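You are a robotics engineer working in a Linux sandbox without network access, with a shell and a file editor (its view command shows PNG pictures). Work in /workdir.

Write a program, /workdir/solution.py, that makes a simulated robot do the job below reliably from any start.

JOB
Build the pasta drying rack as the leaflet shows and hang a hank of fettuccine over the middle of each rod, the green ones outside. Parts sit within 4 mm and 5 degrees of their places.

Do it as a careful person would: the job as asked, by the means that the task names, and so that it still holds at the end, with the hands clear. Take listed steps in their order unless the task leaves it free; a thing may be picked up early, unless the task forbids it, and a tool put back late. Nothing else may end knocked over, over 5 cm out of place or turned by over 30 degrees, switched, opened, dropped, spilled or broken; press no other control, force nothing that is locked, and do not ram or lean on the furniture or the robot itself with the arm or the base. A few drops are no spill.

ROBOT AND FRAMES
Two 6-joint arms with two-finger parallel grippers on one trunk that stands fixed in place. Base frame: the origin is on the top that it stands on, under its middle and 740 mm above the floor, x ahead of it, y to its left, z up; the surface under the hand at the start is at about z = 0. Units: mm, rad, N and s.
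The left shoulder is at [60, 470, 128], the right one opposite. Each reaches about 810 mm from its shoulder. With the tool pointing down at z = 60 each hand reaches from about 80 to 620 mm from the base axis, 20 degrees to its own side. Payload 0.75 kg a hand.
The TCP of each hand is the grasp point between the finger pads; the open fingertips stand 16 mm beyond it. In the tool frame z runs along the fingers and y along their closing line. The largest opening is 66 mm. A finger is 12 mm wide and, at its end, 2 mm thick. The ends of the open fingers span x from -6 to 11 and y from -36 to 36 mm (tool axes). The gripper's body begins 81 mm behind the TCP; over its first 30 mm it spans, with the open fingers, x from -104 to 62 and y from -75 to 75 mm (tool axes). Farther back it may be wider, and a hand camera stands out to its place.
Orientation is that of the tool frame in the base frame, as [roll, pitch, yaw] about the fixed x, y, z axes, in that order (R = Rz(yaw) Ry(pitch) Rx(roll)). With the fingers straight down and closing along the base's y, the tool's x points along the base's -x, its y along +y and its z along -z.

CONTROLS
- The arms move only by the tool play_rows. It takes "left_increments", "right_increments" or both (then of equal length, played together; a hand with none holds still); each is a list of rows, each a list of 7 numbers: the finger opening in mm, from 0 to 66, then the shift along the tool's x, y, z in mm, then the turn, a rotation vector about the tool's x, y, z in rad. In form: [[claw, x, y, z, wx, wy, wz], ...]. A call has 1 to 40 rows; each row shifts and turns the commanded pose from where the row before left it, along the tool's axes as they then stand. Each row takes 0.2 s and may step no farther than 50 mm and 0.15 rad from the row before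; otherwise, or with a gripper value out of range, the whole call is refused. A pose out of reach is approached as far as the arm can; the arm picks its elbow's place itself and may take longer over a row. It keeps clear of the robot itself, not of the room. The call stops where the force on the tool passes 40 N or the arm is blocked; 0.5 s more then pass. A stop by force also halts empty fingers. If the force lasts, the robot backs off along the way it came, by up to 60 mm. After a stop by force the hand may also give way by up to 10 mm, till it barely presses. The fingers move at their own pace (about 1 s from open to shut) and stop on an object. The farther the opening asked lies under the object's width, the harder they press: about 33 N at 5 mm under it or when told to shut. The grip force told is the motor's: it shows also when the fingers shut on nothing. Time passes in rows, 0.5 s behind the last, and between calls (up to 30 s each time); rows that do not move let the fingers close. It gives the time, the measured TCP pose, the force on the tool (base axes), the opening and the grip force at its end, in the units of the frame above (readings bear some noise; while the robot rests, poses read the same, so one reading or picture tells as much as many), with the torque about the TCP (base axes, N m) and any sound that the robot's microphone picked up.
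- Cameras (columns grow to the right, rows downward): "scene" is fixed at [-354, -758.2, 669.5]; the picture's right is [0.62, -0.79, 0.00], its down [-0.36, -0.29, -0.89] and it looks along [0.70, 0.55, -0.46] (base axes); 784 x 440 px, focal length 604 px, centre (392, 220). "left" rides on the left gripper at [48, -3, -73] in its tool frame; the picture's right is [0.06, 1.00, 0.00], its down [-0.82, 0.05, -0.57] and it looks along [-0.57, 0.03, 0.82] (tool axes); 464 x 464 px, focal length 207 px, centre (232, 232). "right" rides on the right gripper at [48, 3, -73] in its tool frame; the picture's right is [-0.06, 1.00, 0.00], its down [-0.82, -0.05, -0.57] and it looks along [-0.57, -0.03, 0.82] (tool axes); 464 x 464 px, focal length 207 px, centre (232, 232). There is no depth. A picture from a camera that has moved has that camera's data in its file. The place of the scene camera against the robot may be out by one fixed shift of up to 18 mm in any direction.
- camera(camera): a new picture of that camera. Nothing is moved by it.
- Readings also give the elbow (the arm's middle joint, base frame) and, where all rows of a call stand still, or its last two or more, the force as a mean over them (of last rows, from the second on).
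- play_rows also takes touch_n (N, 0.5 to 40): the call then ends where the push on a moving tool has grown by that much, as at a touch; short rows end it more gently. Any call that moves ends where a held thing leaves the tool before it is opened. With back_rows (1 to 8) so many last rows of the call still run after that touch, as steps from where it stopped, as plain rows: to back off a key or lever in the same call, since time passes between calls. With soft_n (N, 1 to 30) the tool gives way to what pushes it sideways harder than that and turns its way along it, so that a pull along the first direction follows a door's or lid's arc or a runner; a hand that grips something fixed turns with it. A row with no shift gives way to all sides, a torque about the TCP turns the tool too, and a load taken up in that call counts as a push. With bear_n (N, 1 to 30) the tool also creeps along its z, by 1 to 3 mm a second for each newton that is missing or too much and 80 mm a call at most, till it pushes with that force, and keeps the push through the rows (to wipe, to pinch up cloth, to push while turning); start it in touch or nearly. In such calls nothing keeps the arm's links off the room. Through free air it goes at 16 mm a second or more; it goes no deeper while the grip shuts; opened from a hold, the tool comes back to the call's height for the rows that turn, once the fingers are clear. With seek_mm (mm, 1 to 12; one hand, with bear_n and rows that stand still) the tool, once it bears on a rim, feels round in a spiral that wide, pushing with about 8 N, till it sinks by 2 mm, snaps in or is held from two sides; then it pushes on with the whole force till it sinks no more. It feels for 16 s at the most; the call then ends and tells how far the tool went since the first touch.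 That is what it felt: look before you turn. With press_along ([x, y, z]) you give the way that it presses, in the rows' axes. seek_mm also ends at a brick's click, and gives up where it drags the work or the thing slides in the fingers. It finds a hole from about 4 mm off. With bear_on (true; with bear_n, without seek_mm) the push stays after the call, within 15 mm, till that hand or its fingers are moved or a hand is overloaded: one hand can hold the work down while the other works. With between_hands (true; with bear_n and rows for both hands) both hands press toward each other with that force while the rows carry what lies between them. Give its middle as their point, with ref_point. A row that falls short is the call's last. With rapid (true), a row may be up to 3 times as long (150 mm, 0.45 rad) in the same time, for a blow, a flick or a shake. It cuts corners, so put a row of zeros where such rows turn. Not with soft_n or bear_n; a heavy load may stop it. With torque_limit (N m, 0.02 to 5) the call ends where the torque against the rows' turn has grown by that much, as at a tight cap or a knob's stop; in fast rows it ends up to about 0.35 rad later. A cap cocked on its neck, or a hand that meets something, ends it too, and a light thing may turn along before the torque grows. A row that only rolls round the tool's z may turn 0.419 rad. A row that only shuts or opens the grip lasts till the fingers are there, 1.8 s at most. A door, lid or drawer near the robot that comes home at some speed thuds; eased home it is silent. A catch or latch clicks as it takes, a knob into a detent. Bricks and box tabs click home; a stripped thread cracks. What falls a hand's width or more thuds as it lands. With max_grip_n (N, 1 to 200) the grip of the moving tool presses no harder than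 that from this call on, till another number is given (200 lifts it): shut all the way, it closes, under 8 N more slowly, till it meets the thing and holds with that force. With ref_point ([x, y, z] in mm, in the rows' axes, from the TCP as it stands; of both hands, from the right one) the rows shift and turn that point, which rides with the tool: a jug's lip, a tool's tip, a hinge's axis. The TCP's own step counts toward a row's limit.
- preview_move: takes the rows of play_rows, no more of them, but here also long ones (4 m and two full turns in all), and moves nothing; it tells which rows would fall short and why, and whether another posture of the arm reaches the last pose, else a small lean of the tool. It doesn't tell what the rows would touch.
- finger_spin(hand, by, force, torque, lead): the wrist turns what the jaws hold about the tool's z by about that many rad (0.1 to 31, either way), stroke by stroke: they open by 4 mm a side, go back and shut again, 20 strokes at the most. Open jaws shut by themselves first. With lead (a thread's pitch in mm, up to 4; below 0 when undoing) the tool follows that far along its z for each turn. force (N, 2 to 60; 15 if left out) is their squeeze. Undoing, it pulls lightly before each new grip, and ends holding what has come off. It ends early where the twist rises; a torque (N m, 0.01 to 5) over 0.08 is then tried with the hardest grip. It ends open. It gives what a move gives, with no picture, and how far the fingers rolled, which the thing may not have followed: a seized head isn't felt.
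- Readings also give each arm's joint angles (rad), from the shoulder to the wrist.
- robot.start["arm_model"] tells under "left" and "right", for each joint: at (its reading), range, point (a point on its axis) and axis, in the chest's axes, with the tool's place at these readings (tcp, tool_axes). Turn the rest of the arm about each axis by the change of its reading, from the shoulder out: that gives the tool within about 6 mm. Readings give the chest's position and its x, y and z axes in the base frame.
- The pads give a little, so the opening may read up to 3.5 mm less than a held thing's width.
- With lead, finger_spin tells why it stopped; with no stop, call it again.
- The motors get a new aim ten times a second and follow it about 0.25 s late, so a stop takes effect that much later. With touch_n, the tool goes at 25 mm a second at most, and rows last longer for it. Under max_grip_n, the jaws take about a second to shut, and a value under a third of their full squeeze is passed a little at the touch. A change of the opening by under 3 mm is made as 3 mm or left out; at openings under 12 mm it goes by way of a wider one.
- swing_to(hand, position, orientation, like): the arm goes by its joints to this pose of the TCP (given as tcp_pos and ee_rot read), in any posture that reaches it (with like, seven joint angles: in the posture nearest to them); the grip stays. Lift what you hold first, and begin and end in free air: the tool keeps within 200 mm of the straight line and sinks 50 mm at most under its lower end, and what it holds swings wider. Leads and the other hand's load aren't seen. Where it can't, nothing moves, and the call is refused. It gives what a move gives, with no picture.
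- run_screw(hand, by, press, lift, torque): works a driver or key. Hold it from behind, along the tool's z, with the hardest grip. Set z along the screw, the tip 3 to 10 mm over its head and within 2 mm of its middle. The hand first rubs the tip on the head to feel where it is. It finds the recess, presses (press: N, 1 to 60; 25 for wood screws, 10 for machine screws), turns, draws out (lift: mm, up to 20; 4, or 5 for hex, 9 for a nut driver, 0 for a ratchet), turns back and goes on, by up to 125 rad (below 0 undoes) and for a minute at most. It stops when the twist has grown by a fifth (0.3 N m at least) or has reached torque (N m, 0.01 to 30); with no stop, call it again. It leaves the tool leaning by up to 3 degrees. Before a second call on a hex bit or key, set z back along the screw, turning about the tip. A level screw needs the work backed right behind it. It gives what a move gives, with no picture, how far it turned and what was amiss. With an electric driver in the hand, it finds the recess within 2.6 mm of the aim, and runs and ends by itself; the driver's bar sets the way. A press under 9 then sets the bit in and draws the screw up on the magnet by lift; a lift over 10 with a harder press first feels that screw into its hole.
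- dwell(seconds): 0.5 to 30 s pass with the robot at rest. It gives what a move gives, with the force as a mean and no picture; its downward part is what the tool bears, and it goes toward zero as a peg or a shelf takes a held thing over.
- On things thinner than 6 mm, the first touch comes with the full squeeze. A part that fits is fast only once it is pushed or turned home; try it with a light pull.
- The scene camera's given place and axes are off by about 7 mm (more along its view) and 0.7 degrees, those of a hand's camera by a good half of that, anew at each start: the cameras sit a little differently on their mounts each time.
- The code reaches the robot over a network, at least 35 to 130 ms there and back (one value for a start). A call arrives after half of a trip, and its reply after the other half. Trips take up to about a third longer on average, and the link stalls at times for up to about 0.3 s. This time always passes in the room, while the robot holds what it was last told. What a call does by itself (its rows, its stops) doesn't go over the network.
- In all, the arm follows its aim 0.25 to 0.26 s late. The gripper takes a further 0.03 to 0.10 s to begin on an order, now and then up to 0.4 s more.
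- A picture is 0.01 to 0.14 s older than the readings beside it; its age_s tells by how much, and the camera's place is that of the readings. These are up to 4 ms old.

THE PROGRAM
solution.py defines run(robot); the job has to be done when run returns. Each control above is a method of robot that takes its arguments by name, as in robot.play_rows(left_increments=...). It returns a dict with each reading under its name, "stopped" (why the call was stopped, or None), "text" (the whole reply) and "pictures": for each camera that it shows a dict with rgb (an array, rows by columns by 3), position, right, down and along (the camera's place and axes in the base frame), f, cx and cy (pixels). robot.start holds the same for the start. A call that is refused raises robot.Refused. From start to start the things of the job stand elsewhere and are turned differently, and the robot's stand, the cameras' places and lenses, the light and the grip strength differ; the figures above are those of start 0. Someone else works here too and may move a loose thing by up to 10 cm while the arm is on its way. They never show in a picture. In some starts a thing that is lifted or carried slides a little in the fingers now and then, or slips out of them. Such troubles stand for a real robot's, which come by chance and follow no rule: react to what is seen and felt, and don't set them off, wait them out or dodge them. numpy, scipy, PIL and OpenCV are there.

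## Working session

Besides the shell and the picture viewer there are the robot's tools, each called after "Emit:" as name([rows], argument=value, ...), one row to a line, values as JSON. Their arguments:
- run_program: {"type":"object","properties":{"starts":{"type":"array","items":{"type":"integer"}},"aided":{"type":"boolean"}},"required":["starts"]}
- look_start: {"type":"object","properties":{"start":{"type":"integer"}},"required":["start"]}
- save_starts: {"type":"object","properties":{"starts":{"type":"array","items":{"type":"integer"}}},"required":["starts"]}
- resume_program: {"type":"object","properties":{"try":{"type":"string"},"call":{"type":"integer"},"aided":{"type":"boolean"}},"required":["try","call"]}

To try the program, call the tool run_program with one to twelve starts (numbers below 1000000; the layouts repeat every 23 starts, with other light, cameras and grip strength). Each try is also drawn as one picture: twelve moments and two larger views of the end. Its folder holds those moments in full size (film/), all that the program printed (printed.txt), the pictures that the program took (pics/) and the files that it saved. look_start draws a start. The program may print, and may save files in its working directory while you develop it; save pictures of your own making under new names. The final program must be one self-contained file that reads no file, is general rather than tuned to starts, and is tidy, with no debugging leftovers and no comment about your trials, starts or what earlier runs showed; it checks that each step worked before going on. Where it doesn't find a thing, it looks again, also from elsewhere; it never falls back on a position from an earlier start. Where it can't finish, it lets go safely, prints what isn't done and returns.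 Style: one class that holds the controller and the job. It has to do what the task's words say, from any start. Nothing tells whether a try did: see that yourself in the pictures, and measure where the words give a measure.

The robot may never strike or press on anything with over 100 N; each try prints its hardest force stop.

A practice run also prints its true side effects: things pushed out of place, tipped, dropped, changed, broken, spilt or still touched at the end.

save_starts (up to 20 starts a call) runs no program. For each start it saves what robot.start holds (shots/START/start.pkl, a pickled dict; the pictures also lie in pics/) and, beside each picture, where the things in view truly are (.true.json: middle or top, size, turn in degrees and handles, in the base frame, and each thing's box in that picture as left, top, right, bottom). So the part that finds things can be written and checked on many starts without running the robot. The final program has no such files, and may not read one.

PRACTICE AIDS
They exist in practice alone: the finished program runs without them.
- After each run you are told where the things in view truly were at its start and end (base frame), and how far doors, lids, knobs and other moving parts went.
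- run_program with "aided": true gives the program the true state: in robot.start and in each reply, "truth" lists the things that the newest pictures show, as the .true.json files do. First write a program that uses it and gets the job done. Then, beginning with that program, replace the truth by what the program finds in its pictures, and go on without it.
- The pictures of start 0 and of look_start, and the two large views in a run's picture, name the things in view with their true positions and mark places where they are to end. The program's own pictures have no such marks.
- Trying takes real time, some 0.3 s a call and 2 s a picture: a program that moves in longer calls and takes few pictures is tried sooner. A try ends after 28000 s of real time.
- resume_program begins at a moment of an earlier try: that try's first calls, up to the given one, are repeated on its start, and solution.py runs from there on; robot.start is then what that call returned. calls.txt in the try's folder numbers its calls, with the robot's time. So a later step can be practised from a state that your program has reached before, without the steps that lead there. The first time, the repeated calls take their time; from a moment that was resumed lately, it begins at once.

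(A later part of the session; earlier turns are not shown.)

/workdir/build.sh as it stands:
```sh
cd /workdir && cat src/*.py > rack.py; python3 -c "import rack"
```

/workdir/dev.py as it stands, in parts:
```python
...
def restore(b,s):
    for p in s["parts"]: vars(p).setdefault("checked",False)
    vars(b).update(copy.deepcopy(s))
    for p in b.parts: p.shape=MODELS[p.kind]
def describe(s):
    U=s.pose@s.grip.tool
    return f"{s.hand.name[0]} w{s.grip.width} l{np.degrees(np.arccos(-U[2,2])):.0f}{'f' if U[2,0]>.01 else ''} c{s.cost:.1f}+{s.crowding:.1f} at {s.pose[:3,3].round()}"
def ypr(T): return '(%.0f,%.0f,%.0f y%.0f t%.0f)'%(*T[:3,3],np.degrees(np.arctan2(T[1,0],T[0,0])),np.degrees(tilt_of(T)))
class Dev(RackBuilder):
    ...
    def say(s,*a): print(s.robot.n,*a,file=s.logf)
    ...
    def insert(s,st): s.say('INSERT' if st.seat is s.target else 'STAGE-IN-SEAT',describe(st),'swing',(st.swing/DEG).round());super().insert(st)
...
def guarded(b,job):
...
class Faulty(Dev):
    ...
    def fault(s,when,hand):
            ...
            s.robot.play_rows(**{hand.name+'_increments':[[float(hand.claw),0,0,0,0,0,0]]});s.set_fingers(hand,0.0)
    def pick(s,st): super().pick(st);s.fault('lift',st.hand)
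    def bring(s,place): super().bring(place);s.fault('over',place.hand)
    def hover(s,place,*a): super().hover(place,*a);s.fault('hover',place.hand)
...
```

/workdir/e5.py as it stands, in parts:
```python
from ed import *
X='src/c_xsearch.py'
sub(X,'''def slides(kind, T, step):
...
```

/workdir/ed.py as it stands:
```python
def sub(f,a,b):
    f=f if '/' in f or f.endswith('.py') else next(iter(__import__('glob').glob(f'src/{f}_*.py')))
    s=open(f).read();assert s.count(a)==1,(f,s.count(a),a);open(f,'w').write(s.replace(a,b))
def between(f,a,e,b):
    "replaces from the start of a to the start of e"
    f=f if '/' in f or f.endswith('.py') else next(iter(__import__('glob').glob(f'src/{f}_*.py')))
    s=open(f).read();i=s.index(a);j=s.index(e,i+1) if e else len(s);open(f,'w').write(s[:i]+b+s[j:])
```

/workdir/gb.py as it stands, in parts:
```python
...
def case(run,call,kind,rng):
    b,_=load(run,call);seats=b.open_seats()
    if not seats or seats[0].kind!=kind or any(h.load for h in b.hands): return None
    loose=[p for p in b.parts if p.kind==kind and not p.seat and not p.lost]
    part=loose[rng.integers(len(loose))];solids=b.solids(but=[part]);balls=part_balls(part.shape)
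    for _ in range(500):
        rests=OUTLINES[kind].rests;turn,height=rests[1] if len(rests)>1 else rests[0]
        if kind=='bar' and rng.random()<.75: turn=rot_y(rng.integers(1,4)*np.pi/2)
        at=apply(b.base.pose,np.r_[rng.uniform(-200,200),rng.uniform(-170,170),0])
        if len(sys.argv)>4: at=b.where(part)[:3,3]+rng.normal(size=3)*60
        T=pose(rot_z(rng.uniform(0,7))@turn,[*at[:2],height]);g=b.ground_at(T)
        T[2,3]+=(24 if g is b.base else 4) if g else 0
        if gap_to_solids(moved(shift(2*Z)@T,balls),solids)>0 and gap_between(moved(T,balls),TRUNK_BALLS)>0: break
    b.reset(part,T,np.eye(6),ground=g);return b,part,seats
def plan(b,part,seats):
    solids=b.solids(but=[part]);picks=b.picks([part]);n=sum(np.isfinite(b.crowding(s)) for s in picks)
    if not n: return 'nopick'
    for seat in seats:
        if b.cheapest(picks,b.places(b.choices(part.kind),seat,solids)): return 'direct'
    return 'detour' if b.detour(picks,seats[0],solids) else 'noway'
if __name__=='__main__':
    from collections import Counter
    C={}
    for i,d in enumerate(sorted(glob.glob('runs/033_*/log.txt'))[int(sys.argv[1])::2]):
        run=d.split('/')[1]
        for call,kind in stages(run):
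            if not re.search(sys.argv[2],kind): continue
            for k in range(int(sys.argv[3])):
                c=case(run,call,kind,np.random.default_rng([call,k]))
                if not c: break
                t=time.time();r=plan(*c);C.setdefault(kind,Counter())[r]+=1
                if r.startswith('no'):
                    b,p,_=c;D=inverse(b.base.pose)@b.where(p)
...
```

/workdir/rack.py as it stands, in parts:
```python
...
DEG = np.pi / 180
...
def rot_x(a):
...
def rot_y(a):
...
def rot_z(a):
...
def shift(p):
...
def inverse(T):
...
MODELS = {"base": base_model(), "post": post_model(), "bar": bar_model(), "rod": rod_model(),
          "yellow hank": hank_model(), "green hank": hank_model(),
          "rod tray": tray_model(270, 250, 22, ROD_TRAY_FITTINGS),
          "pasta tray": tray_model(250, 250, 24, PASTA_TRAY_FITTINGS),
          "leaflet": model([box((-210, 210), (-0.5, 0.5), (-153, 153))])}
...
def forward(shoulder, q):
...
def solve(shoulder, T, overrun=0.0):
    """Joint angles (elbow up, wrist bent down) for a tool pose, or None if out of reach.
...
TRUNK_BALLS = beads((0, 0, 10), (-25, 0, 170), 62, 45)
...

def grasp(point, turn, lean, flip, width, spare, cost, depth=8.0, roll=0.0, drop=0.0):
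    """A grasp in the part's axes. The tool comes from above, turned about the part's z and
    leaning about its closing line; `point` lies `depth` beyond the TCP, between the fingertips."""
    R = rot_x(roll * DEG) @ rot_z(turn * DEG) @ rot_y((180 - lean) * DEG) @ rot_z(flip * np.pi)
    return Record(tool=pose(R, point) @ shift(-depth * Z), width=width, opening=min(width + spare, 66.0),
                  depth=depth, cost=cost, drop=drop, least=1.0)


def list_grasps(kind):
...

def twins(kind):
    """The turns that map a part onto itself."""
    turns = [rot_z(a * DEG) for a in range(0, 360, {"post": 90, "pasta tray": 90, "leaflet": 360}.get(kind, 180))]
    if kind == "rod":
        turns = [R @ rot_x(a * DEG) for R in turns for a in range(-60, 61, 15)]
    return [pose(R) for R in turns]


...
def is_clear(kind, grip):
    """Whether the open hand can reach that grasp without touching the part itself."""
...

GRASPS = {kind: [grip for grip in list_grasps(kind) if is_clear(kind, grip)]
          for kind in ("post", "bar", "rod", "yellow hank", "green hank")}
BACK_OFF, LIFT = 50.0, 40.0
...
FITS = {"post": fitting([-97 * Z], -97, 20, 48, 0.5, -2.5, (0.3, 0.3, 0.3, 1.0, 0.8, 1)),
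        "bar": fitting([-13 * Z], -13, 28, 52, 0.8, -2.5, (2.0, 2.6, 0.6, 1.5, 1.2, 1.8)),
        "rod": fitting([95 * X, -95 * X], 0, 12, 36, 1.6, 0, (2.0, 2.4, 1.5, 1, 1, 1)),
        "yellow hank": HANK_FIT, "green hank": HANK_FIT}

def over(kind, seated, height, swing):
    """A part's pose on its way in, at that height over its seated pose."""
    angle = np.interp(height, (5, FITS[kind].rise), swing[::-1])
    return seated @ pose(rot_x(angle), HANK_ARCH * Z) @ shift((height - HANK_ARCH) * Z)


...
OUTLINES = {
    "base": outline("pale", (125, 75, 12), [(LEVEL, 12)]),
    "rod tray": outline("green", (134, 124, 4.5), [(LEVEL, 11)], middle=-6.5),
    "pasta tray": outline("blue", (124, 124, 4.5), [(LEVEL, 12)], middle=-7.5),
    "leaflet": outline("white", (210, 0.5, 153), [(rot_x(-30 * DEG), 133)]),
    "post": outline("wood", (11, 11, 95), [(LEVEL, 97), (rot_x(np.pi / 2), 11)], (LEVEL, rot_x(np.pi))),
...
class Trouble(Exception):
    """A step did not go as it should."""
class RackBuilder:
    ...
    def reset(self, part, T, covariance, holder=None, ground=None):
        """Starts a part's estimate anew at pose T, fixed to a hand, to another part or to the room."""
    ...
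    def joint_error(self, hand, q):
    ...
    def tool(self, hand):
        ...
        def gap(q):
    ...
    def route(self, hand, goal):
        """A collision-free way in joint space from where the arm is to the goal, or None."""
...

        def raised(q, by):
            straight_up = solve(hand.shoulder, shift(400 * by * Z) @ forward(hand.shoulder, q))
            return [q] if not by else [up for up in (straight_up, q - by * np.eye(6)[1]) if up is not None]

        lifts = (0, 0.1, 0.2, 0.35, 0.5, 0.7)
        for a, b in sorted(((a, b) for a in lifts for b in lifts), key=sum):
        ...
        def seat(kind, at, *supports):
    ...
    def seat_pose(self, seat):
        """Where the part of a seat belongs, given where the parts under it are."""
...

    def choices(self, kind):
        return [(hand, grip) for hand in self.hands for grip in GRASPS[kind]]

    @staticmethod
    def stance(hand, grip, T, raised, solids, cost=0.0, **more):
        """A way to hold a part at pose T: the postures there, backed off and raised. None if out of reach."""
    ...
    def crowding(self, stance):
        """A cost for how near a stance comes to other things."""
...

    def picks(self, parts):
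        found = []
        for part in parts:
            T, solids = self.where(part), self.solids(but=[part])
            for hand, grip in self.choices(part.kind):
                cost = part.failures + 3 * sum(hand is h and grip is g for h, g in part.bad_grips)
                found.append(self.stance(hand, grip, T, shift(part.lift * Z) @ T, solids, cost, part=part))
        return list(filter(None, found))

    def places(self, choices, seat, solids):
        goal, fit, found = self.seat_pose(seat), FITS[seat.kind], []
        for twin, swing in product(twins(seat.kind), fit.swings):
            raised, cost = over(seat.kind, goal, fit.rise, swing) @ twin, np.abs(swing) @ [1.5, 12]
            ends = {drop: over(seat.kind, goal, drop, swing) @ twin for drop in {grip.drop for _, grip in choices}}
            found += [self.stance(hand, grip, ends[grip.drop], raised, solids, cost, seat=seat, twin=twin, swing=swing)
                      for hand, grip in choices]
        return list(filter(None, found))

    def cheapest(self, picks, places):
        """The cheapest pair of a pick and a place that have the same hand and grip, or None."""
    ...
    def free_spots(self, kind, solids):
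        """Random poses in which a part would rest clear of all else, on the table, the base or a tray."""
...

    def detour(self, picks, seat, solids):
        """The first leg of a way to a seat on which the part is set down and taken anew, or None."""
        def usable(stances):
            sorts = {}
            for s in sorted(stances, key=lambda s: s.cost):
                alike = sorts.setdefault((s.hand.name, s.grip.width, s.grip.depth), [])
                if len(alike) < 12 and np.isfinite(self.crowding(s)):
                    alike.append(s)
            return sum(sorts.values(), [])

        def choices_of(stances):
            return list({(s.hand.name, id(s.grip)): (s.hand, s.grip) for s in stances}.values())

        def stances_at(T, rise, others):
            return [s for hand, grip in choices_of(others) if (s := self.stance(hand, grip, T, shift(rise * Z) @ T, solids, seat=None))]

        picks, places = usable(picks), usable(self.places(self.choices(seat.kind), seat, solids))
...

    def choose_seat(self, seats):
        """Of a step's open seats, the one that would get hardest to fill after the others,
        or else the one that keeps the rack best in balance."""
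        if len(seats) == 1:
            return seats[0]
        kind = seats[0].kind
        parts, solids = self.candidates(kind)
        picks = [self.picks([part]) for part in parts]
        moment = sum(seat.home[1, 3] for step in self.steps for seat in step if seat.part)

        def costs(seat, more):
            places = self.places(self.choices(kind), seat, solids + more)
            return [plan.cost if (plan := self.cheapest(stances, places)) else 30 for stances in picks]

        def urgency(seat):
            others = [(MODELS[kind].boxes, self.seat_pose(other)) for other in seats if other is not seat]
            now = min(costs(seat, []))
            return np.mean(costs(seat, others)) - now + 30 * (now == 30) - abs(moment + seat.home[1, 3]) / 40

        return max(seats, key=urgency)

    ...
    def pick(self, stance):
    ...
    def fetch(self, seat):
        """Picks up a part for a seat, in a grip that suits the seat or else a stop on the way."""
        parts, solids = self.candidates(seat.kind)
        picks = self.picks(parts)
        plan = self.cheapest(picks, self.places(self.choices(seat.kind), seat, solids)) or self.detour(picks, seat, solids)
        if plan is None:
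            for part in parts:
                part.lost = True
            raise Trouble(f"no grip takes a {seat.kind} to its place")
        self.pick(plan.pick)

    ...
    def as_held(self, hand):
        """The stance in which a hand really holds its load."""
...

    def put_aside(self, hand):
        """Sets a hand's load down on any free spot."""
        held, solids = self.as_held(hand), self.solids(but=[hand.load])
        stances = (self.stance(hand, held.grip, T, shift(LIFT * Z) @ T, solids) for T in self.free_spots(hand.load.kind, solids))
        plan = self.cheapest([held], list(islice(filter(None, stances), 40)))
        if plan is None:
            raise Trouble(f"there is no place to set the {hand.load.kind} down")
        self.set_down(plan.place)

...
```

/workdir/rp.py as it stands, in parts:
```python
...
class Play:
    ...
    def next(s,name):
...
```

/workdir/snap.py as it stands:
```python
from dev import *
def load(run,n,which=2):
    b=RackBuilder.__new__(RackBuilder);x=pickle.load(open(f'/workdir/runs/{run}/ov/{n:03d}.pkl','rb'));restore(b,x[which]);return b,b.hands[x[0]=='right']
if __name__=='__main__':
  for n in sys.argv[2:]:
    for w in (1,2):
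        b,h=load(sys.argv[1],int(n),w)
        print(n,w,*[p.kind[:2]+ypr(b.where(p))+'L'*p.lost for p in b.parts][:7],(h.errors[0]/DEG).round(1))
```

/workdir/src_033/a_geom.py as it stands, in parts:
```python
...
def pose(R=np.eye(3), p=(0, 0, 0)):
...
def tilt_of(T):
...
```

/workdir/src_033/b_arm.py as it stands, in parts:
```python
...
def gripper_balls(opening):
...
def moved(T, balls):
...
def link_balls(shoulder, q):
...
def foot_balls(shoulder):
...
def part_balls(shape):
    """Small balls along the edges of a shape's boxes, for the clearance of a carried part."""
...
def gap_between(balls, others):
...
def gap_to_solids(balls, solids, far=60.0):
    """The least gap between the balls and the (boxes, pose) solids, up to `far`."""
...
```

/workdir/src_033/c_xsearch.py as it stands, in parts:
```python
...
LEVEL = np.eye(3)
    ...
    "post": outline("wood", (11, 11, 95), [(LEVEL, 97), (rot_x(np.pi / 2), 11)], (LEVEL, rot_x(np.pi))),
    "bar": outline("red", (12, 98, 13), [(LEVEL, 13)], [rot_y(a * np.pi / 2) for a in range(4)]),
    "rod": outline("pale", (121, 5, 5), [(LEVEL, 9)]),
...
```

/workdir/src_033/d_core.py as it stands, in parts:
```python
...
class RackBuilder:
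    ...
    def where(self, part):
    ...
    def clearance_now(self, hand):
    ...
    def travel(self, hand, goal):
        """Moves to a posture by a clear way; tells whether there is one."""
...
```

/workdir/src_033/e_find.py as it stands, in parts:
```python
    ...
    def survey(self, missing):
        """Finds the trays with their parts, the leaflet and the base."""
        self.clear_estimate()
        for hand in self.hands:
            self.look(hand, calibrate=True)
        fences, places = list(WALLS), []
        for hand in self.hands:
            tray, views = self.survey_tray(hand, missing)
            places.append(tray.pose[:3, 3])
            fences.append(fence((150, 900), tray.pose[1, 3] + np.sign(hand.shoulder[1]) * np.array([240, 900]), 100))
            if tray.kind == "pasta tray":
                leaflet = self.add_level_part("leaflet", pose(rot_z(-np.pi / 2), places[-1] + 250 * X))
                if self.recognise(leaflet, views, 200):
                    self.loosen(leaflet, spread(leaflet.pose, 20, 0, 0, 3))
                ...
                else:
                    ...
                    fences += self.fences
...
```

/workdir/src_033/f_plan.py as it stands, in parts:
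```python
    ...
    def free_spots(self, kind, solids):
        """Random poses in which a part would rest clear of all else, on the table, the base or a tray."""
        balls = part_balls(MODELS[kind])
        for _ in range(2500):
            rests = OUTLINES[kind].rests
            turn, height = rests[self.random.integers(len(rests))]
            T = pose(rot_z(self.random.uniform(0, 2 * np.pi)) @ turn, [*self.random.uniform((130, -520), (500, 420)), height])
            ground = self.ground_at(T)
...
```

```bash
cd /workdir; cat > e6.py <<'E'
from ed import *
sub('b','''def grasp(point, turn, lean, flip, width, spare, cost, depth=8.0, roll=0.0, drop=0.0):
    """A grasp in the part's axes. The tool comes from above, turned about the part's z and
    leaning about its closing line; `point` lies `depth` beyond the TCP, between the fingertips."""''',
'''def grasp(point, turn, lean, flip, width, spare, cost, depth=8.0, roll=0.0, drop=0.0, makeshift=False):
    """A grasp in the part's axes. The tool comes from above, turned about the part's z and
    leaning about its closing line; `point` lies `depth` beyond the TCP, between the fingertips."""''')
sub('b','''depth=depth, cost=cost, drop=drop, least=1.0)''','''depth=depth, cost=cost, drop=drop, least=1.0, makeshift=makeshift)''')
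sub('b','''def twins(kind):''','''def list_makeshifts(kind):
    """Grasps that serve only to move a part that lies awkwardly: anywhere along it and from all sides."""
    along, stations, sides = {"post": (Z, (-60, 0, 50), [(0, 0, 22), (90, 0, 22)]),
                              "bar": (Y, (-55, 55), [(90, 0, 24), (0, 90, 26)]),
                              "rod": (X, (-100, -54, 0, 54, 100), [(0, roll, 12) for roll in (-15, 0, 15)]),
                              "hank": (Z, (-30, 0, 35), [(90, 0, 50)])}[kind.split()[-1]]
    found = []
    for at, (turn, roll, width), lean, flip in product(stations, sides, range(0, 360, 15), (0, 1)):
        slant = abs(along @ rot_x(roll * DEG) @ rot_z(turn * DEG) @ rot_y(-lean * DEG) @ Z)
        if slant < 0.9:
            cost = 2 * abs(slant - 0.6) + abs(at) / 50 + 0.3 * flip
            found.append(grasp(at * along, turn, lean, flip, width, 12, cost, 11 + 3 * (slant > 0.6), roll, makeshift=True))
    return found


def twins(kind):''')
sub('b','''GRASPS = {kind: [grip for grip in list_grasps(kind) if is_clear(kind, grip)]
''','''GRASPS = {kind: [grip for grip in list_grasps(kind) + list_makeshifts(kind) if is_clear(kind, grip)]
''')
sub('src/c_xsearch.py','''[(LEVEL, 13)], [rot_y''','''[(LEVEL, 13), (rot_x(np.pi / 2), 98)], [rot_y''')
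sub('f','''    def choices(self, kind):
        return [(hand, grip) for hand in self.hands for grip in GRASPS[kind]]
''','''    def choices(self, kind, makeshifts=False):
        return [(hand, grip) for hand in self.hands for grip in GRASPS[kind] if makeshifts or not grip.makeshift]
''')
sub('f','''    def picks(self, parts):''','''    def picks(self, parts, makeshifts=False):''')
sub('f','''self.choices(part.kind):''','''self.choices(part.kind, makeshifts):''')
sub('f','''                      for hand, grip in choices]
''','''                      for hand, grip in choices if not grip.makeshift]
''')
between('f','    def detour(','    def choose_seat(','''    def usable(self, stances):
        """The cheapest few stances of each sort that have room."""
        sorts = {}
        for s in sorted(stances, key=lambda s: s.cost):
            alike = sorts.setdefault((s.hand.name, s.grip.width, s.grip.depth), [])
            if len(alike) < 12 and np.isfinite(self.crowding(s)):
                alike.append(s)
        return sum(sorts.values(), [])

    def stances_at(self, T, rise, like, solids):
        """Stances at a stop, in the hands and grips of the stances `like`."""
        return [s for hand, grip in choices_of(like) if (s := self.stance(hand, grip, T, shift(rise * Z) @ T, solids, seat=None))]

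    def detour(self, picks, seat, solids):
        """The first leg of a way to a seat on which the part is set down and taken anew, or None."""
        picks, places = self.usable(picks), self.usable(self.places(self.choices(seat.kind), seat, solids))
        others = [other for step in self.steps for other in step
                  if other.kind == seat.kind and other.part is None and other is not seat]
        stops = [(self.seat_pose(other), other) for other in others] + [(T, None) for T in self.free_spots(seat.kind, solids)]
        found = []
        for T, other in stops if picks and places else ():
            there = self.places(choices_of(picks), other, solids) if other else self.stances_at(T, LIFT, picks, solids)
            first = self.cheapest(picks, there)
            second = first and self.cheapest(self.stances_at(T, FITS[seat.kind].rise if other else LIFT, places, solids), places)
            if second:
                first.cost += second.cost + 2 * (other is None and T[2, 3] > 50)
                found.append(first)
                if len(found) == 12:
                    break
        return min(found, key=lambda pair: pair.cost, default=None)

    def any_stop(self, picks, kind, solids):
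        """A way to take a part to some free spot, or None."""
        picks = self.usable(picks)
        plans = (self.cheapest(picks, self.stances_at(T, LIFT, picks, solids)) for T in self.free_spots(kind, solids))
        return min(islice(filter(None, plans), 12), key=lambda pair: pair.cost, default=None)

    def candidates(self, kind):
        """The loose parts of a kind, and the solids that stay. A part that lies on the base goes first,
        and then one that has strayed from its tray, before the growing rack gets in its way."""
        loose = [part for part in self.parts if part.kind == kind and not (part.seat or part.lost)]
        strays = [part for part in loose if part.ground is self.base or (not part.ground and self.usable(self.picks([part], True)))]
        loose = sorted(strays, key=lambda part: not part.ground)[:1] or loose
        if not loose:
            for part in self.parts:
                if part.kind == kind:
                    part.searches %= 4
            raise Trouble(f"there is no {kind} left to take")
        return loose, self.solids(but=loose if len(loose) == 1 else ())

''')
sub('b','''def over(kind,''','''def choices_of(stances):
    """The different (hand, grip) pairs of the stances."""
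    return list({(s.hand.name, id(s.grip)): (s.hand, s.grip) for s in stances}.values())


def over(kind,''')
sub('g','''        if plan is None:
            for part in parts:''','''        if plan is None:
            picks = self.picks(parts, makeshifts=True)
            plan = self.detour(picks, seat, solids) or self.any_stop(picks, seat.kind, solids)
        if plan is None:
            for part in parts:''')
between('g','    def put_aside(','        if plan is None:','''    def put_aside(self, hand):
        """Sets a hand's load down on any free spot."""
        plan = self.any_stop([self.as_held(hand)], hand.load.kind, self.solids(but=[hand.load]))
''')
sub('d','''        def raised(q, by):
            straight_up = solve(hand.shoulder, shift(400 * by * Z) @ forward(hand.shoulder, q))
            return [q] if not by else [up for up in (straight_up, q - by * np.eye(6)[1]) if up is not None]
''','''        def raised(q, by):
            T = forward(hand.shoulder, q)
            straight_up, drawn_out = (solve(hand.shoulder, shift(400 * by * way) @ T) for way in (Z, T[:3, 2] * [-1, -1, 0]))
            return [q] if not by else [up for up in (straight_up, q - by * np.eye(6)[1], drawn_out) if up is not None]
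''')
between('gb.py','def plan(b,part','if __name__','''def plan(b,part,seats):
    solids=b.solids(but=[part]);picks=b.picks([part]);seat=seats[0]
    r,p='direct',b.cheapest(picks,b.places(b.choices(part.kind),seat,solids))
    if not p: r,p='detour',b.detour(picks,seat,solids)
    if not p:
        picks=b.picks([part],True)
        if not b.usable(picks): return 'nopick'
        r,p='rescue',b.detour(picks,seat,solids)
    if not p: r,p='any',b.any_stop(picks,part.kind,solids)
    if not p: return 'noway'
    h=p.pick.hand;o=b.other(h);o.reading=np.array([-0.25*np.sign(o.shoulder[1]),-0.55,1.75,0,1.5,0]);h.reading=o.reading*[-1,1,1,1,1,1]
    h.claw=h.width=p.pick.grip.opening
    if not b.route(h,p.pick.postures[1]): return 'noroute1'
    q=p.pick.postures[2];h.reading=q-b.joint_error(h,q);h.claw=0;h.width=p.pick.grip.width
    b.reset(part,b.tool(h)@inverse(p.pick.grip.tool),np.eye(6),h)
    return r if b.route(h,p.place.postures[2]) else 'noroute2'
''')
sub('gb.py',"rests[1] if len(rests)>1 else rests[0]","rests[1] if len(rests)>1 and kind!='bar' else rests[0]")
sub('gb.py',"if r.startswith('no'):","if r.startswith('no') or time.time()-t>15:")
E
python3 e6.py; sh build.sh; time python3 -c "
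from rack import *
print({k:(len(v),sum(g.makeshift for g in v)) for k,v in GRASPS.items()})"
(timeout 560 python3 gb.py 0 . 1 h > o1.txt 2>&1 & timeout 560 python3 gb.py 1 . 1 h > o2.txt 2>&1; wait); cat o1.txt o2.txt | sort -k4,5 | cut -c5-400 | sed 's/in base ([^t]*t/(t/'
```

```text
{'post': (320, 192), 'bar': (154, 124), 'rod': (598, 464), 'yellow hank': (192, 108), 'green hank': (192, 108)}
st': Counter({'direct': 4, 'detour': 1, 'nopick': 1}), 'bar': Counter({'rescue': 6, 'noway': 5, 'nopick': 3}), 'rod': Counter({'direct': 19, 'rescue': 3, 'noroute2': 1, 'nopick': 1}), 'yellow hank': Counter({'noroute2': 5, 'rescue': 3, 'nopick': 3, 'detour': 1, 'any': 1}), 'green hank': Counter({'nopick': 7, 'rescue': 3, 'detour': 1, 'direct': 1})}
st': Counter({'direct': 4, 'nopick': 3, 'detour': 2}), 'bar': Counter({'rescue': 6, 'nopick': 4, 'direct': 2, 'noway': 2}), 'rod': Counter({'direct': 15, 'rescue': 5, 'detour': 2, 'nopick': 1, 'noroute2': 1}), 'yellow hank': Counter({'nopick': 4, 'rescue': 4, 'direct': 1, 'any': 1, 'noroute2': 1}), 'green hank': Counter({'nopick': 3, 'rescue': 3, 'detour': 2, 'direct': 1, 'any': 1})}
start145 191 0 bar nopick (t0) at [ 317. -318.   17.] 3s
start145 223 0 bar nopick (t180) at [ 345. -319.   17.] 3s
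start148 132 0 bar nopick (t90) at [ 327. -275.   17.] 3s
start150 131 0 bar nopick (t90) at [ 320. -306.   17.] 3s
start151 137 0 bar nopick (t0) at [ 307. -170.   13.] 3s
start153 135 0 bar nopick (t90) at [ 329. -254.   17.] 3s
start156 129 0 bar nopick (t90) at [ 241. -246.   13.] 3s
start146 122 0 bar noway (t90) at [ 302. -399.   17.] 8s
start150 96 0 bar noway (t90) at [ 314. -285.   17.] 9s
start151 163 0 bar noway (t180) at [ 308. -309.   17.] 10s
start152 99 0 bar noway (t90) at [ 136. -375.   13.] 10s
start153 98 0 bar noway (t90) at [ 301. -170.   37.] 11s
start154 142 0 bar noway (t180) at [ 338. -324.   17.] 9s
start156 104 0 bar noway (t180) at [ 364. -373.   17.] 10s
start145 537 0 green hank nopick (t90) at [ 147. -459.   12.] 2s
start146 388 0 green hank nopick (t90) at [ 137. -514.   12.] 3s
start148 396 0 green hank nopick (t90) at [ 156. -421.   12.] 3s
start149 436 0 green hank nopick (t90) at [ 285. -499.   12.] 3s
start152 458 0 green hank nopick (t90) at [ 114. -444.   12.] 3s
start152 490 0 green hank nopick (t90) at [  18. -400.   12.] 3s
start153 346 0 green hank nopick (t90) at [ 148. -481.   12.] 3s
start154 411 0 green hank nopick (t90) at [  56. -490.   12.] 3s
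start154 444 0 green hank nopick (t90) at [ 158. -456.   12.] 3s
start156 465 0 green hank nopick (t90) at [ 145. -441.   12.] 3s
start147 46 0 post nopick (t90) at [521. 172.  11.] 2s
start149 44 0 post nopick (t90) at [497.  79.  11.] 2s
start151 46 0 post nopick (t90) at [525. 189.  11.] 2s
start156 69 0 post nopick (t90) at [572. 158.  11.] 2s
start147 207 0 rod nopick (t0) at [163. 237.   9.] 3s
start154 208 0 rod nopick (t0) at [425. 312.  13.] 3s
start146 189 0 rod noroute2 (t0) at [300. 320.  49.] 4s
start147 274 0 rod noroute2 (t0) at [357. -95.  73.] 2s
start145 437 0 yellow hank nopick (t90) at [ 440. -605.   12.] 3s
start146 283 0 yellow hank noroute2 (t90) at [ 246. -612.   52.] 9s
start146 316 0 yellow hank noroute2 (t90) at [ 274. -623.   52.] 8s
start148 298 0 yellow hank noroute2 (t90) at [ 329. -302.   56.] 11s
start148 330 0 yellow hank noroute2 (t90) at [ 305. -318.   56.] 13s
start150 312 0 yellow hank noroute2 (t90) at [ 259. -490.   52.] 12s
start151 345 0 yellow hank nopick (t90) at [ 579. -367.   12.] 3s
start151 361 0 yellow hank nopick (t90) at [ 484. -269.   12.] 3s
start152 340 0 yellow hank nopick (t90) at [ 135. -357.   12.] 3s
start153 273 0 yellow hank nopick (t90) at [ 151. -444.   12.] 3s
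start154 334 0 yellow hank nopick (t90) at [ 438. -533.   12.] 3s
start154 369 0 yellow hank nopick (t90) at [ 388. -531.   12.] 3s
start155 345 0 yellow hank noroute2 (t90) at [ 480. -485.   52.] 9s
real	0m0.721s
user	0m0.873s
sys	0m0.035s
```

```bash
cd /workdir; python3 - <<'E'
from ed import *
sub('f','''        balls = part_balls(MODELS[kind])
        for _ in range(2500):
            rests = OUTLINES[kind].rests
            turn, height = rests[self.random.integers(len(rests))]
''','''        balls = part_balls(MODELS[kind])
        rests = [(turn @ twin[:3, :3], height) for turn, height in OUTLINES[kind].rests for twin in twins(kind) if not tilt_of(twin)]
        for _ in range(2500):
            turn, height = rests[self.random.integers(len(rests))]
''')
E
sh build.sh; cat > gb2.py <<'E'
from gb import *
import matplotlib
E
cat > gb2.py <<'E'
import gb
from gb import *
sys.argv+=['h']*4
def why(run,call,kind):
    b,part,seats=case('033_start%d'%run,call,kind,np.random.default_rng([call,0]));T=b.where(part)
    P=b.picks([part],True);print(run,call,kind,ypr(T),'axis',T[:3,OUTLINES[kind].half.argmax()].round(1),'reachable',len(P))
    out=[]
    for s in P:
        h=s.hand;q=s.postures[0];tool=moved(forward(h.shoulder,q),gripper_balls(s.grip.opening));balls=np.vstack([tool,link_balls(h.shoulder,q)])
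        g={'table':(tool[:,2]-tool[:,3]).min(),'robot':gap_between(balls,np.vstack([TRUNK_BALLS,foot_balls(b.other(h).shoulder)]))-12,'foot':gap_between(tool,foot_balls(h.shoulder)),'fence':gap_to_solids(balls,b.fences)}
        for o in b.parts:
            if o is not part: g[o.kind]=min(g.get(o.kind,99),gap_to_solids(balls,[(o.shape.boxes,b.where(o))]))
        k=min(g,key=g.get);out.append((round(g[k],1),k,round(b.crowding(s),1)))
    print('   ',[(float(a),k,float(c)) for a,k,c in sorted(out,reverse=True)[:5]])
for c in [(145,191,'bar'),(145,223,'bar'),(148,132,'bar'),(151,137,'bar'),(156,129,'bar'),(149,436,'green hank'),(154,334,'yellow hank'),(154,369,'yellow hank'),(151,361,'yellow hank'),(147,46,'post'),(149,44,'post'),(151,46,'post'),(147,207,'rod'),(154,208,'rod'),(152,340,'yellow hank')]: why(*c)
E
python3 gb2.py
```

```text
145 191 bar (317,-318,17 y-109 t0) axis [ 0.9 -0.3 -0. ] reachable 75
    [(17.6, 'pasta tray', inf), (17.6, 'pasta tray', inf), (17.6, 'pasta tray', inf), (17.6, 'pasta tray', inf), (16.9, 'pasta tray', inf)]
145 223 bar (345,-319,17 y90 t180) axis [ 1. -0.  0.] reachable 50
    [(8.6, 'pasta tray', inf), (8.6, 'pasta tray', inf), (8.3, 'pasta tray', inf), (7.9, 'pasta tray', inf), (7.9, 'pasta tray', inf)]
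148 132 bar (327,-275,17 y-113 t90) axis [-0.9  0.4  0. ] reachable 63
    [(8.8, 'pasta tray', inf), (8.7, 'pasta tray', inf), (8.1, 'pasta tray', inf), (8.1, 'pasta tray', inf), (7.7, 'pasta tray', inf)]
151 137 bar (307,-170,13 y-94 t0) axis [ 1.  -0.1  0. ] reachable 80
    [(17.0, 'table', inf), (17.0, 'table', inf), (17.0, 'table', inf), (17.0, 'table', inf), (16.3, 'table', inf)]
156 129 bar (241,-246,13 y104 t90) axis [-1.  -0.2  0. ] reachable 42
    [(8.0, 'table', inf), (8.0, 'table', inf), (7.2, 'table', inf), (6.8, 'table', inf), (6.8, 'table', inf)]
149 436 green hank (285,-499,12 y-101 t90) axis [-1.   0.2  0. ] reachable 39
    [(-6.5, 'fence', inf), (-7.5, 'fence', inf), (-9.4, 'fence', inf), (-10.4, 'fence', inf), (-14.0, 'fence', inf)]
154 334 yellow hank (438,-533,12 y94 t90) axis [1.  0.1 0. ] reachable 33
    [(-16.6, 'leaflet', inf), (-16.9, 'fence', inf), (-17.4, 'leaflet', inf), (-17.9, 'fence', inf), (-18.1, 'fence', inf)]
154 369 yellow hank (388,-531,12 y-105 t90) axis [-1.   0.3  0. ] reachable 58
    [(-4.4, 'fence', inf), (-5.9, 'fence', inf), (-7.7, 'fence', inf), (-10.0, 'fence', inf), (-14.9, 'fence', inf)]
151 361 yellow hank (484,-269,12 y176 t90) axis [0.1 1.  0. ] reachable 66
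    [(0.6, 'leaflet', inf), (0.5, 'leaflet', inf), (0.5, 'leaflet', inf), (0.4, 'leaflet', inf), (0.2, 'pasta tray', inf)]
147 46 post (521,172,11 y3 t90) axis [ 0. -1.  0.] reachable 88
    [(6.7, 'table', inf), (6.7, 'table', inf), (6.0, 'table', inf), (6.0, 'table', inf), (6.0, 'table', inf)]
149 44 post (497,79,11 y110 t90) axis [0.9 0.3 0. ] reachable 93
    [(6.7, 'table', inf), (6.0, 'table', inf), (6.0, 'table', inf), (5.7, 'table', inf), (5.7, 'table', inf)]
151 46 post (525,189,11 y3 t90) axis [ 0. -1.  0.] reachable 92
    [(6.7, 'table', inf), (6.7, 'table', inf), (6.0, 'table', inf), (6.0, 'table', inf), (6.0, 'table', inf)]
147 207 rod (163,237,9 y-86 t0) axis [ 0.1 -1.   0. ] reachable 185
    [(4.7, 'table', inf), (4.7, 'table', inf), (4.7, 'table', inf), (4.7, 'table', inf), (4.0, 'table', inf)]
154 208 rod (425,312,13 y23 t0) axis [ 0.9  0.4 -0. ] reachable 313
    [(8.7, 'table', inf), (8.0, 'table', inf), (8.0, 'table', inf), (8.0, 'table', inf), (8.0, 'table', inf)]
152 340 yellow hank (135,-357,12 y-79 t90) axis [-1.  -0.2  0. ] reachable 28
    [(7.0, 'table', inf), (7.0, 'table', inf), (6.2, 'table', inf), (5.8, 'table', inf), (5.3, 'green hank', inf)]
```

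```bash
cd /workdir; python3 - <<'E'
import glob,json,pickle
from collections import defaultdict
import numpy as np
D=defaultdict(list)
for f in sorted(glob.glob('runs/03[23]_*/dev.pkl')):
    log,_=pickle.load(open(f,'rb'));T={}
    for n,name,k,r in log:
        for t in r.get('truth',[]): T.setdefault(t['name'],t)
    if 'pasta tray' not in T or 'rod tray' not in T: continue
    for k,t in T.items():
        if k not in('drying rack base','rack post','notched arm','drying rod','egg fettuccine hank','spinach fettuccine hank','pasta tray','rod tray'):
            ref=T['pasta tray' if t['centre'][1]<0 else 'rod tray']['centre'][1]
            D[k].append((int(t['centre'][0]),int(t['centre'][1]-ref),t.get('size')))
for k,v in D.items(): print(k,len(v),v[:8])
E
sed -i 's/    b,_=load(run,call);seats=b.open_seats()/    b,_=load(run,call);seats=b.open_seats();b.floor=0/' gb.py; python3 gb2.py | cut -c1-150
```

```text
leaflet 22 [(613, 37, [420.0, 193.0, 265.0]), (614, -105, [420.0, 193.0, 265.0]), (614, -45, [420.0, 193.0, 265.0]), (610, -53, [420.0, 193.0, 265.0]), (617, -10, [420.0, 193.0, 265.0]), (615, -75, [420.0, 193.0, 265.0]), (613, -43, [420.0, 193.0, 265.0]), (610, -63, [420.0, 193.0, 265.0])]
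dishcloth 2 [(114, -464, None), (114, -468, None)]
basket 5 [(420, -478, [264.0, 214.0, 40.0]), (420, -470, [264.0, 214.0, 40.0]), (420, -500, [264.0, 214.0, 40.0]), (420, -470, [264.0, 214.0, 40.0]), (420, -470, [264.0, 214.0, 40.0])]
145 191 bar (317,-318,17 y-109 t0) axis [ 0.9 -0.3 -0. ] reachable 75
    [(17.6, 'pasta tray', 0.0), (17.6, 'pasta tray', 0.0), (17.6, 'pasta tray', 0.0), (17.6, 'pasta tray', 0.0), (16.9, 'pasta tray', 0.0)]
145 223 bar (345,-319,17 y90 t180) axis [ 1. -0.  0.] reachable 50
    [(8.6, 'pasta tray', 0.3), (8.6, 'pasta tray', 0.3), (8.3, 'pasta tray', 0.4), (7.9, 'pasta tray', 0.5), (7.9, 'pasta tray', 0.5)]
148 132 bar (327,-275,17 y-113 t90) axis [-0.9  0.4  0. ] reachable 63
    [(8.8, 'pasta tray', 1.0), (8.7, 'pasta tray', 0.3), (8.1, 'pasta tray', 0.4), (8.1, 'pasta tray', 0.4), (7.7, 'pasta tray', 1.5)]
151 137 bar (307,-170,13 y-94 t0) axis [ 1.  -0.1  0. ] reachable 80
    [(17.0, 'table', 0.0), (17.0, 'table', 0.0), (17.0, 'table', 0.0), (17.0, 'table', 0.0), (16.3, 'table', 0.3)]
156 129 bar (241,-246,13 y104 t90) axis [-1.  -0.2  0. ] reachable 42
    [(8.0, 'table', 0.4), (8.0, 'table', 0.4), (7.2, 'table', 0.6), (6.8, 'table', 0.7), (6.8, 'table', 0.7)]
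149 436 green hank (285,-499,12 y-101 t90) axis [-1.   0.2  0. ] reachable 39
    [(-6.5, 'fence', inf), (-7.5, 'fence', inf), (-9.4, 'fence', inf), (-10.4, 'fence', inf), (-14.0, 'fence', inf)]
154 334 yellow hank (438,-533,12 y94 t90) axis [1.  0.1 0. ] reachable 33
    [(-16.6, 'leaflet', inf), (-16.9, 'fence', inf), (-17.4, 'leaflet', inf), (-17.9, 'fence', inf), (-18.1, 'fence', inf)]
154 369 yellow hank (388,-531,12 y-105 t90) axis [-1.   0.3  0. ] reachable 58
    [(-4.4, 'fence', inf), (-5.9, 'fence', inf), (-7.7, 'fence', inf), (-10.0, 'fence', inf), (-14.9, 'fence', inf)]
151 361 yellow hank (484,-269,12 y176 t90) axis [0.1 1.  0. ] reachable 66
    [(0.6, 'leaflet', inf), (0.5, 'leaflet', inf), (0.5, 'leaflet', inf), (0.4, 'leaflet', inf), (0.2, 'pasta tray', inf)]
147 46 post (521,172,11 y3 t90) axis [ 0. -1.  0.] reachable 88
    [(6.7, 'table', 0.8), (6.7, 'table', 0.8), (6.0, 'table', 1.0), (6.0, 'table', 1.0), (6.0, 'table', 1.0)]
149 44 post (497,79,11 y110 t90) axis [0.9 0.3 0. ] reachable 93
    [(6.7, 'table', 0.8), (6.0, 'table', 1.0), (6.0, 'table', 1.0), (5.7, 'table', 1.1), (5.7, 'table', 1.1)]
151 46 post (525,189,11 y3 t90) axis [ 0. -1.  0.] reachable 92
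    [(6.7, 'table', 0.8), (6.7, 'table', 0.8), (6.0, 'table', 1.0), (6.0, 'table', 1.0), (6.0, 'table', 1.0)]
147 207 rod (163,237,9 y-86 t0) axis [ 0.1 -1.   0. ] reachable 185
    [(4.7, 'table', 1.5), (4.7, 'table', 1.5), (4.7, 'table', 1.5), (4.7, 'table', 1.5), (4.0, 'table', inf)]
154 208 rod (425,312,13 y23 t0) axis [ 0.9  0.4 -0. ] reachable 313
    [(8.7, 'table', 0.3), (8.0, 'table', 0.4), (8.0, 'table', 0.4), (8.0, 'table', 0.4), (8.0, 'table', 0.4)]
152 340 yellow hank (135,-357,12 y-79 t90) axis [-1.  -0.2  0. ] reachable 28
    [(7.0, 'table', 0.7), (7.0, 'table', 0.7), (6.2, 'table', 0.9), (5.8, 'table', 1.1), (5.3, 'green hank', inf)]
```

View /workdir/start0/pics/000_scene.png

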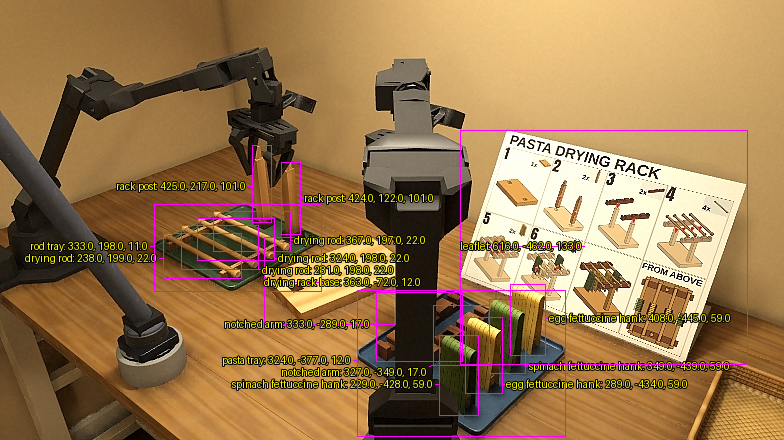

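```bash
cd /workdir; python3 - <<'E'
import glob,json,pickle
from collections import defaultdict
D=defaultdict(set)
def take(T):
    if 'pasta tray' not in T or 'rod tray' not in T: return
    for k,t in T.items():
        if k not in('leaflet','drying rack base','rack post','notched arm','drying rod','egg fettuccine hank','spinach fettuccine hank','pasta tray','rod tray'):
            c=t.get('centre') or t.get('middle') or t.get('top');ref=T['pasta tray' if c[1]<0 else 'rod tray']['centre'][1]
            D[k].add((int(c[0]),int(c[1]-ref),str(t.get('size')),t.get('yaw')))
for f in sorted(glob.glob('runs/*/dev.pkl')):
    try: log,_=pickle.load(open(f,'rb'))
    except Exception: continue
    T={}
    for n,name,k,r in log:
        for t in r.get('truth',[]): T.setdefault(t['name'],t)
    take(T)
for k,v in D.items(): print(k,len(v),sorted(v,key=lambda a:abs(a[1]))[:3])
E
(timeout 560 python3 gb.py 0 . 1 h > o1.txt 2>&1 & timeout 560 python3 gb.py 1 . 1 h > o2.txt 2>&1; wait); cat o1.txt o2.txt | sort -k4,5 | cut -c5-400 | sed 's/in base ([^t]*t/(t/'
```

```text
dishcloth 3 [(114, -464, 'None', None), (114, -468, 'None', None), (114, -495, 'None', None)]
basket 3 [(420, -470, '[264.0, 214.0, 40.0]', -90.0), (420, -478, '[264.0, 214.0, 40.0]', -90.0), (420, -500, '[264.0, 214.0, 40.0]', -90.0)]
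st': Counter({'direct': 4, 'detour': 1, 'nopick': 1}), 'bar': Counter({'rescue': 14}), 'rod': Counter({'direct': 20, 'rescue': 3, 'detour': 1}), 'yellow hank': Counter({'any': 6, 'rescue': 3, 'nopick': 2, 'noroute2': 1, 'detour': 1}), 'green hank': Counter({'nopick': 7, 'rescue': 2, 'detour': 1, 'any': 1, 'direct': 1})}
st': Counter({'direct': 5, 'detour': 4}), 'bar': Counter({'rescue': 10, 'direct': 4}), 'rod': Counter({'direct': 16, 'rescue': 5, 'detour': 2, 'noroute2': 1}), 'yellow hank': Counter({'nopick': 4, 'rescue': 4, 'direct': 1, 'any': 1, 'noroute2': 1}), 'green hank': Counter({'nopick': 3, 'rescue': 2, 'any': 2, 'detour': 2, 'direct': 1})}
start145 537 0 green hank nopick (t90) at [ 147. -459.   12.] 3s
start146 388 0 green hank nopick (t90) at [ 137. -514.   12.] 3s
start148 396 0 green hank nopick (t90) at [ 156. -421.   12.] 3s
start149 436 0 green hank nopick (t90) at [ 285. -499.   12.] 3s
start152 458 0 green hank nopick (t90) at [ 114. -444.   12.] 3s
start152 490 0 green hank nopick (t90) at [  18. -400.   12.] 3s
start153 346 0 green hank nopick (t90) at [ 148. -481.   12.] 3s
start154 411 0 green hank nopick (t90) at [  56. -490.   12.] 4s
start154 444 0 green hank nopick (t90) at [ 158. -456.   12.] 3s
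start156 465 0 green hank nopick (t90) at [ 145. -441.   12.] 4s
start156 69 0 post nopick (t90) at [572. 158.  11.] 2s
start147 274 0 rod noroute2 (t0) at [357. -95.  73.] 2s
start145 437 0 yellow hank nopick (t90) at [ 440. -605.   12.] 3s
start146 283 0 yellow hank noroute2 (t90) at [ 246. -612.   52.] 10s
start151 345 0 yellow hank nopick (t90) at [ 579. -367.   12.] 3s
start151 361 0 yellow hank nopick (t90) at [ 484. -269.   12.] 3s
start153 273 0 yellow hank nopick (t90) at [ 151. -444.   12.] 3s
start154 334 0 yellow hank nopick (t90) at [ 438. -533.   12.] 3s
start154 369 0 yellow hank nopick (t90) at [ 388. -531.   12.] 3s
start155 345 0 yellow hank noroute2 (t90) at [ 480. -485.   52.] 11s
start156 357 0 yellow hank any (t90) at [ 376. -394.   56.] 17s
```

```bash
cd /workdir; python3 - <<'E'
from ed import *
sub('e',"np.array([240, 900]), 100)","np.array([280, 900]), 70)")
sub('dev.py',"""    def pick(s,st): super().pick(st);s.fault('lift',st.hand)
""","""    def tumble(s,hand):
        kind=hand.load.kind;f=next((f for f in s.todo if f[0] in('tumble','rack') and f[1]==kind),None)
        if not f: return
        rng=np.random.default_rng();gap=s.clearance_now(hand);T=s.where(hand.load)
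        for _ in range(3000):
            a=rng.choice([-1,1])*rng.uniform(65,180 if kind=='bar' else 100)*DEG*(kind!='rod')
            at=(T[:3,3]+rng.normal(size=3)*50 if f[0]=='tumble' else s.base.pose[:3,3]+rng.normal(size=3)*90)*[1,1,0]+Z*rng.uniform(40,110 if f[0]=='tumble' else 260)
            U=pose(rot_z(rng.normal())@T[:3,:3]@(rot_y(a) if kind=='bar' else rot_x(a)),at)
            q=solve(hand.shoulder,U@inverse(hand.load.pose))
            if q is not None and at[0]>200 and gap(q)>12 and s.travel(hand,q): break
        s.say('TUMBLE',round(a/DEG),ypr(U));s.fault(f[0],hand)
    def pick(s,st): super().pick(st);s.tumble(st.hand);s.fault('lift',st.hand)
""")
sub('dev.py',"""return f"{s.hand.name[0]} w{s.grip.width} l""","""return f"{s.hand.name[0]} w{s.grip.width}{'M'*s.grip.makeshift} l""")
sub('dev.py',"""    for p in s["parts"]: vars(p).setdefault("checked",False)""","""    for p in s["parts"]: vars(p).setdefault("checked",False)
    for h in s["hands"]:
        if h.grip: vars(h.grip).setdefault("makeshift",False)""")
E
sh build.sh
cat > solution.py <<'E'
import sys;sys.path.insert(0,'/workdir')
from dev import *
Faulty.plans=[[('tumble','bar'),('tumble','yellow hank')],[('tumble','post'),('rack','rod'),('tumble','green hank')],[('tumble','bar'),('rack','rod'),('tumble','green hank')]]
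def run(robot): guarded(Faulty(robot),full)
E
: > counter
```

```text
(no output)
```

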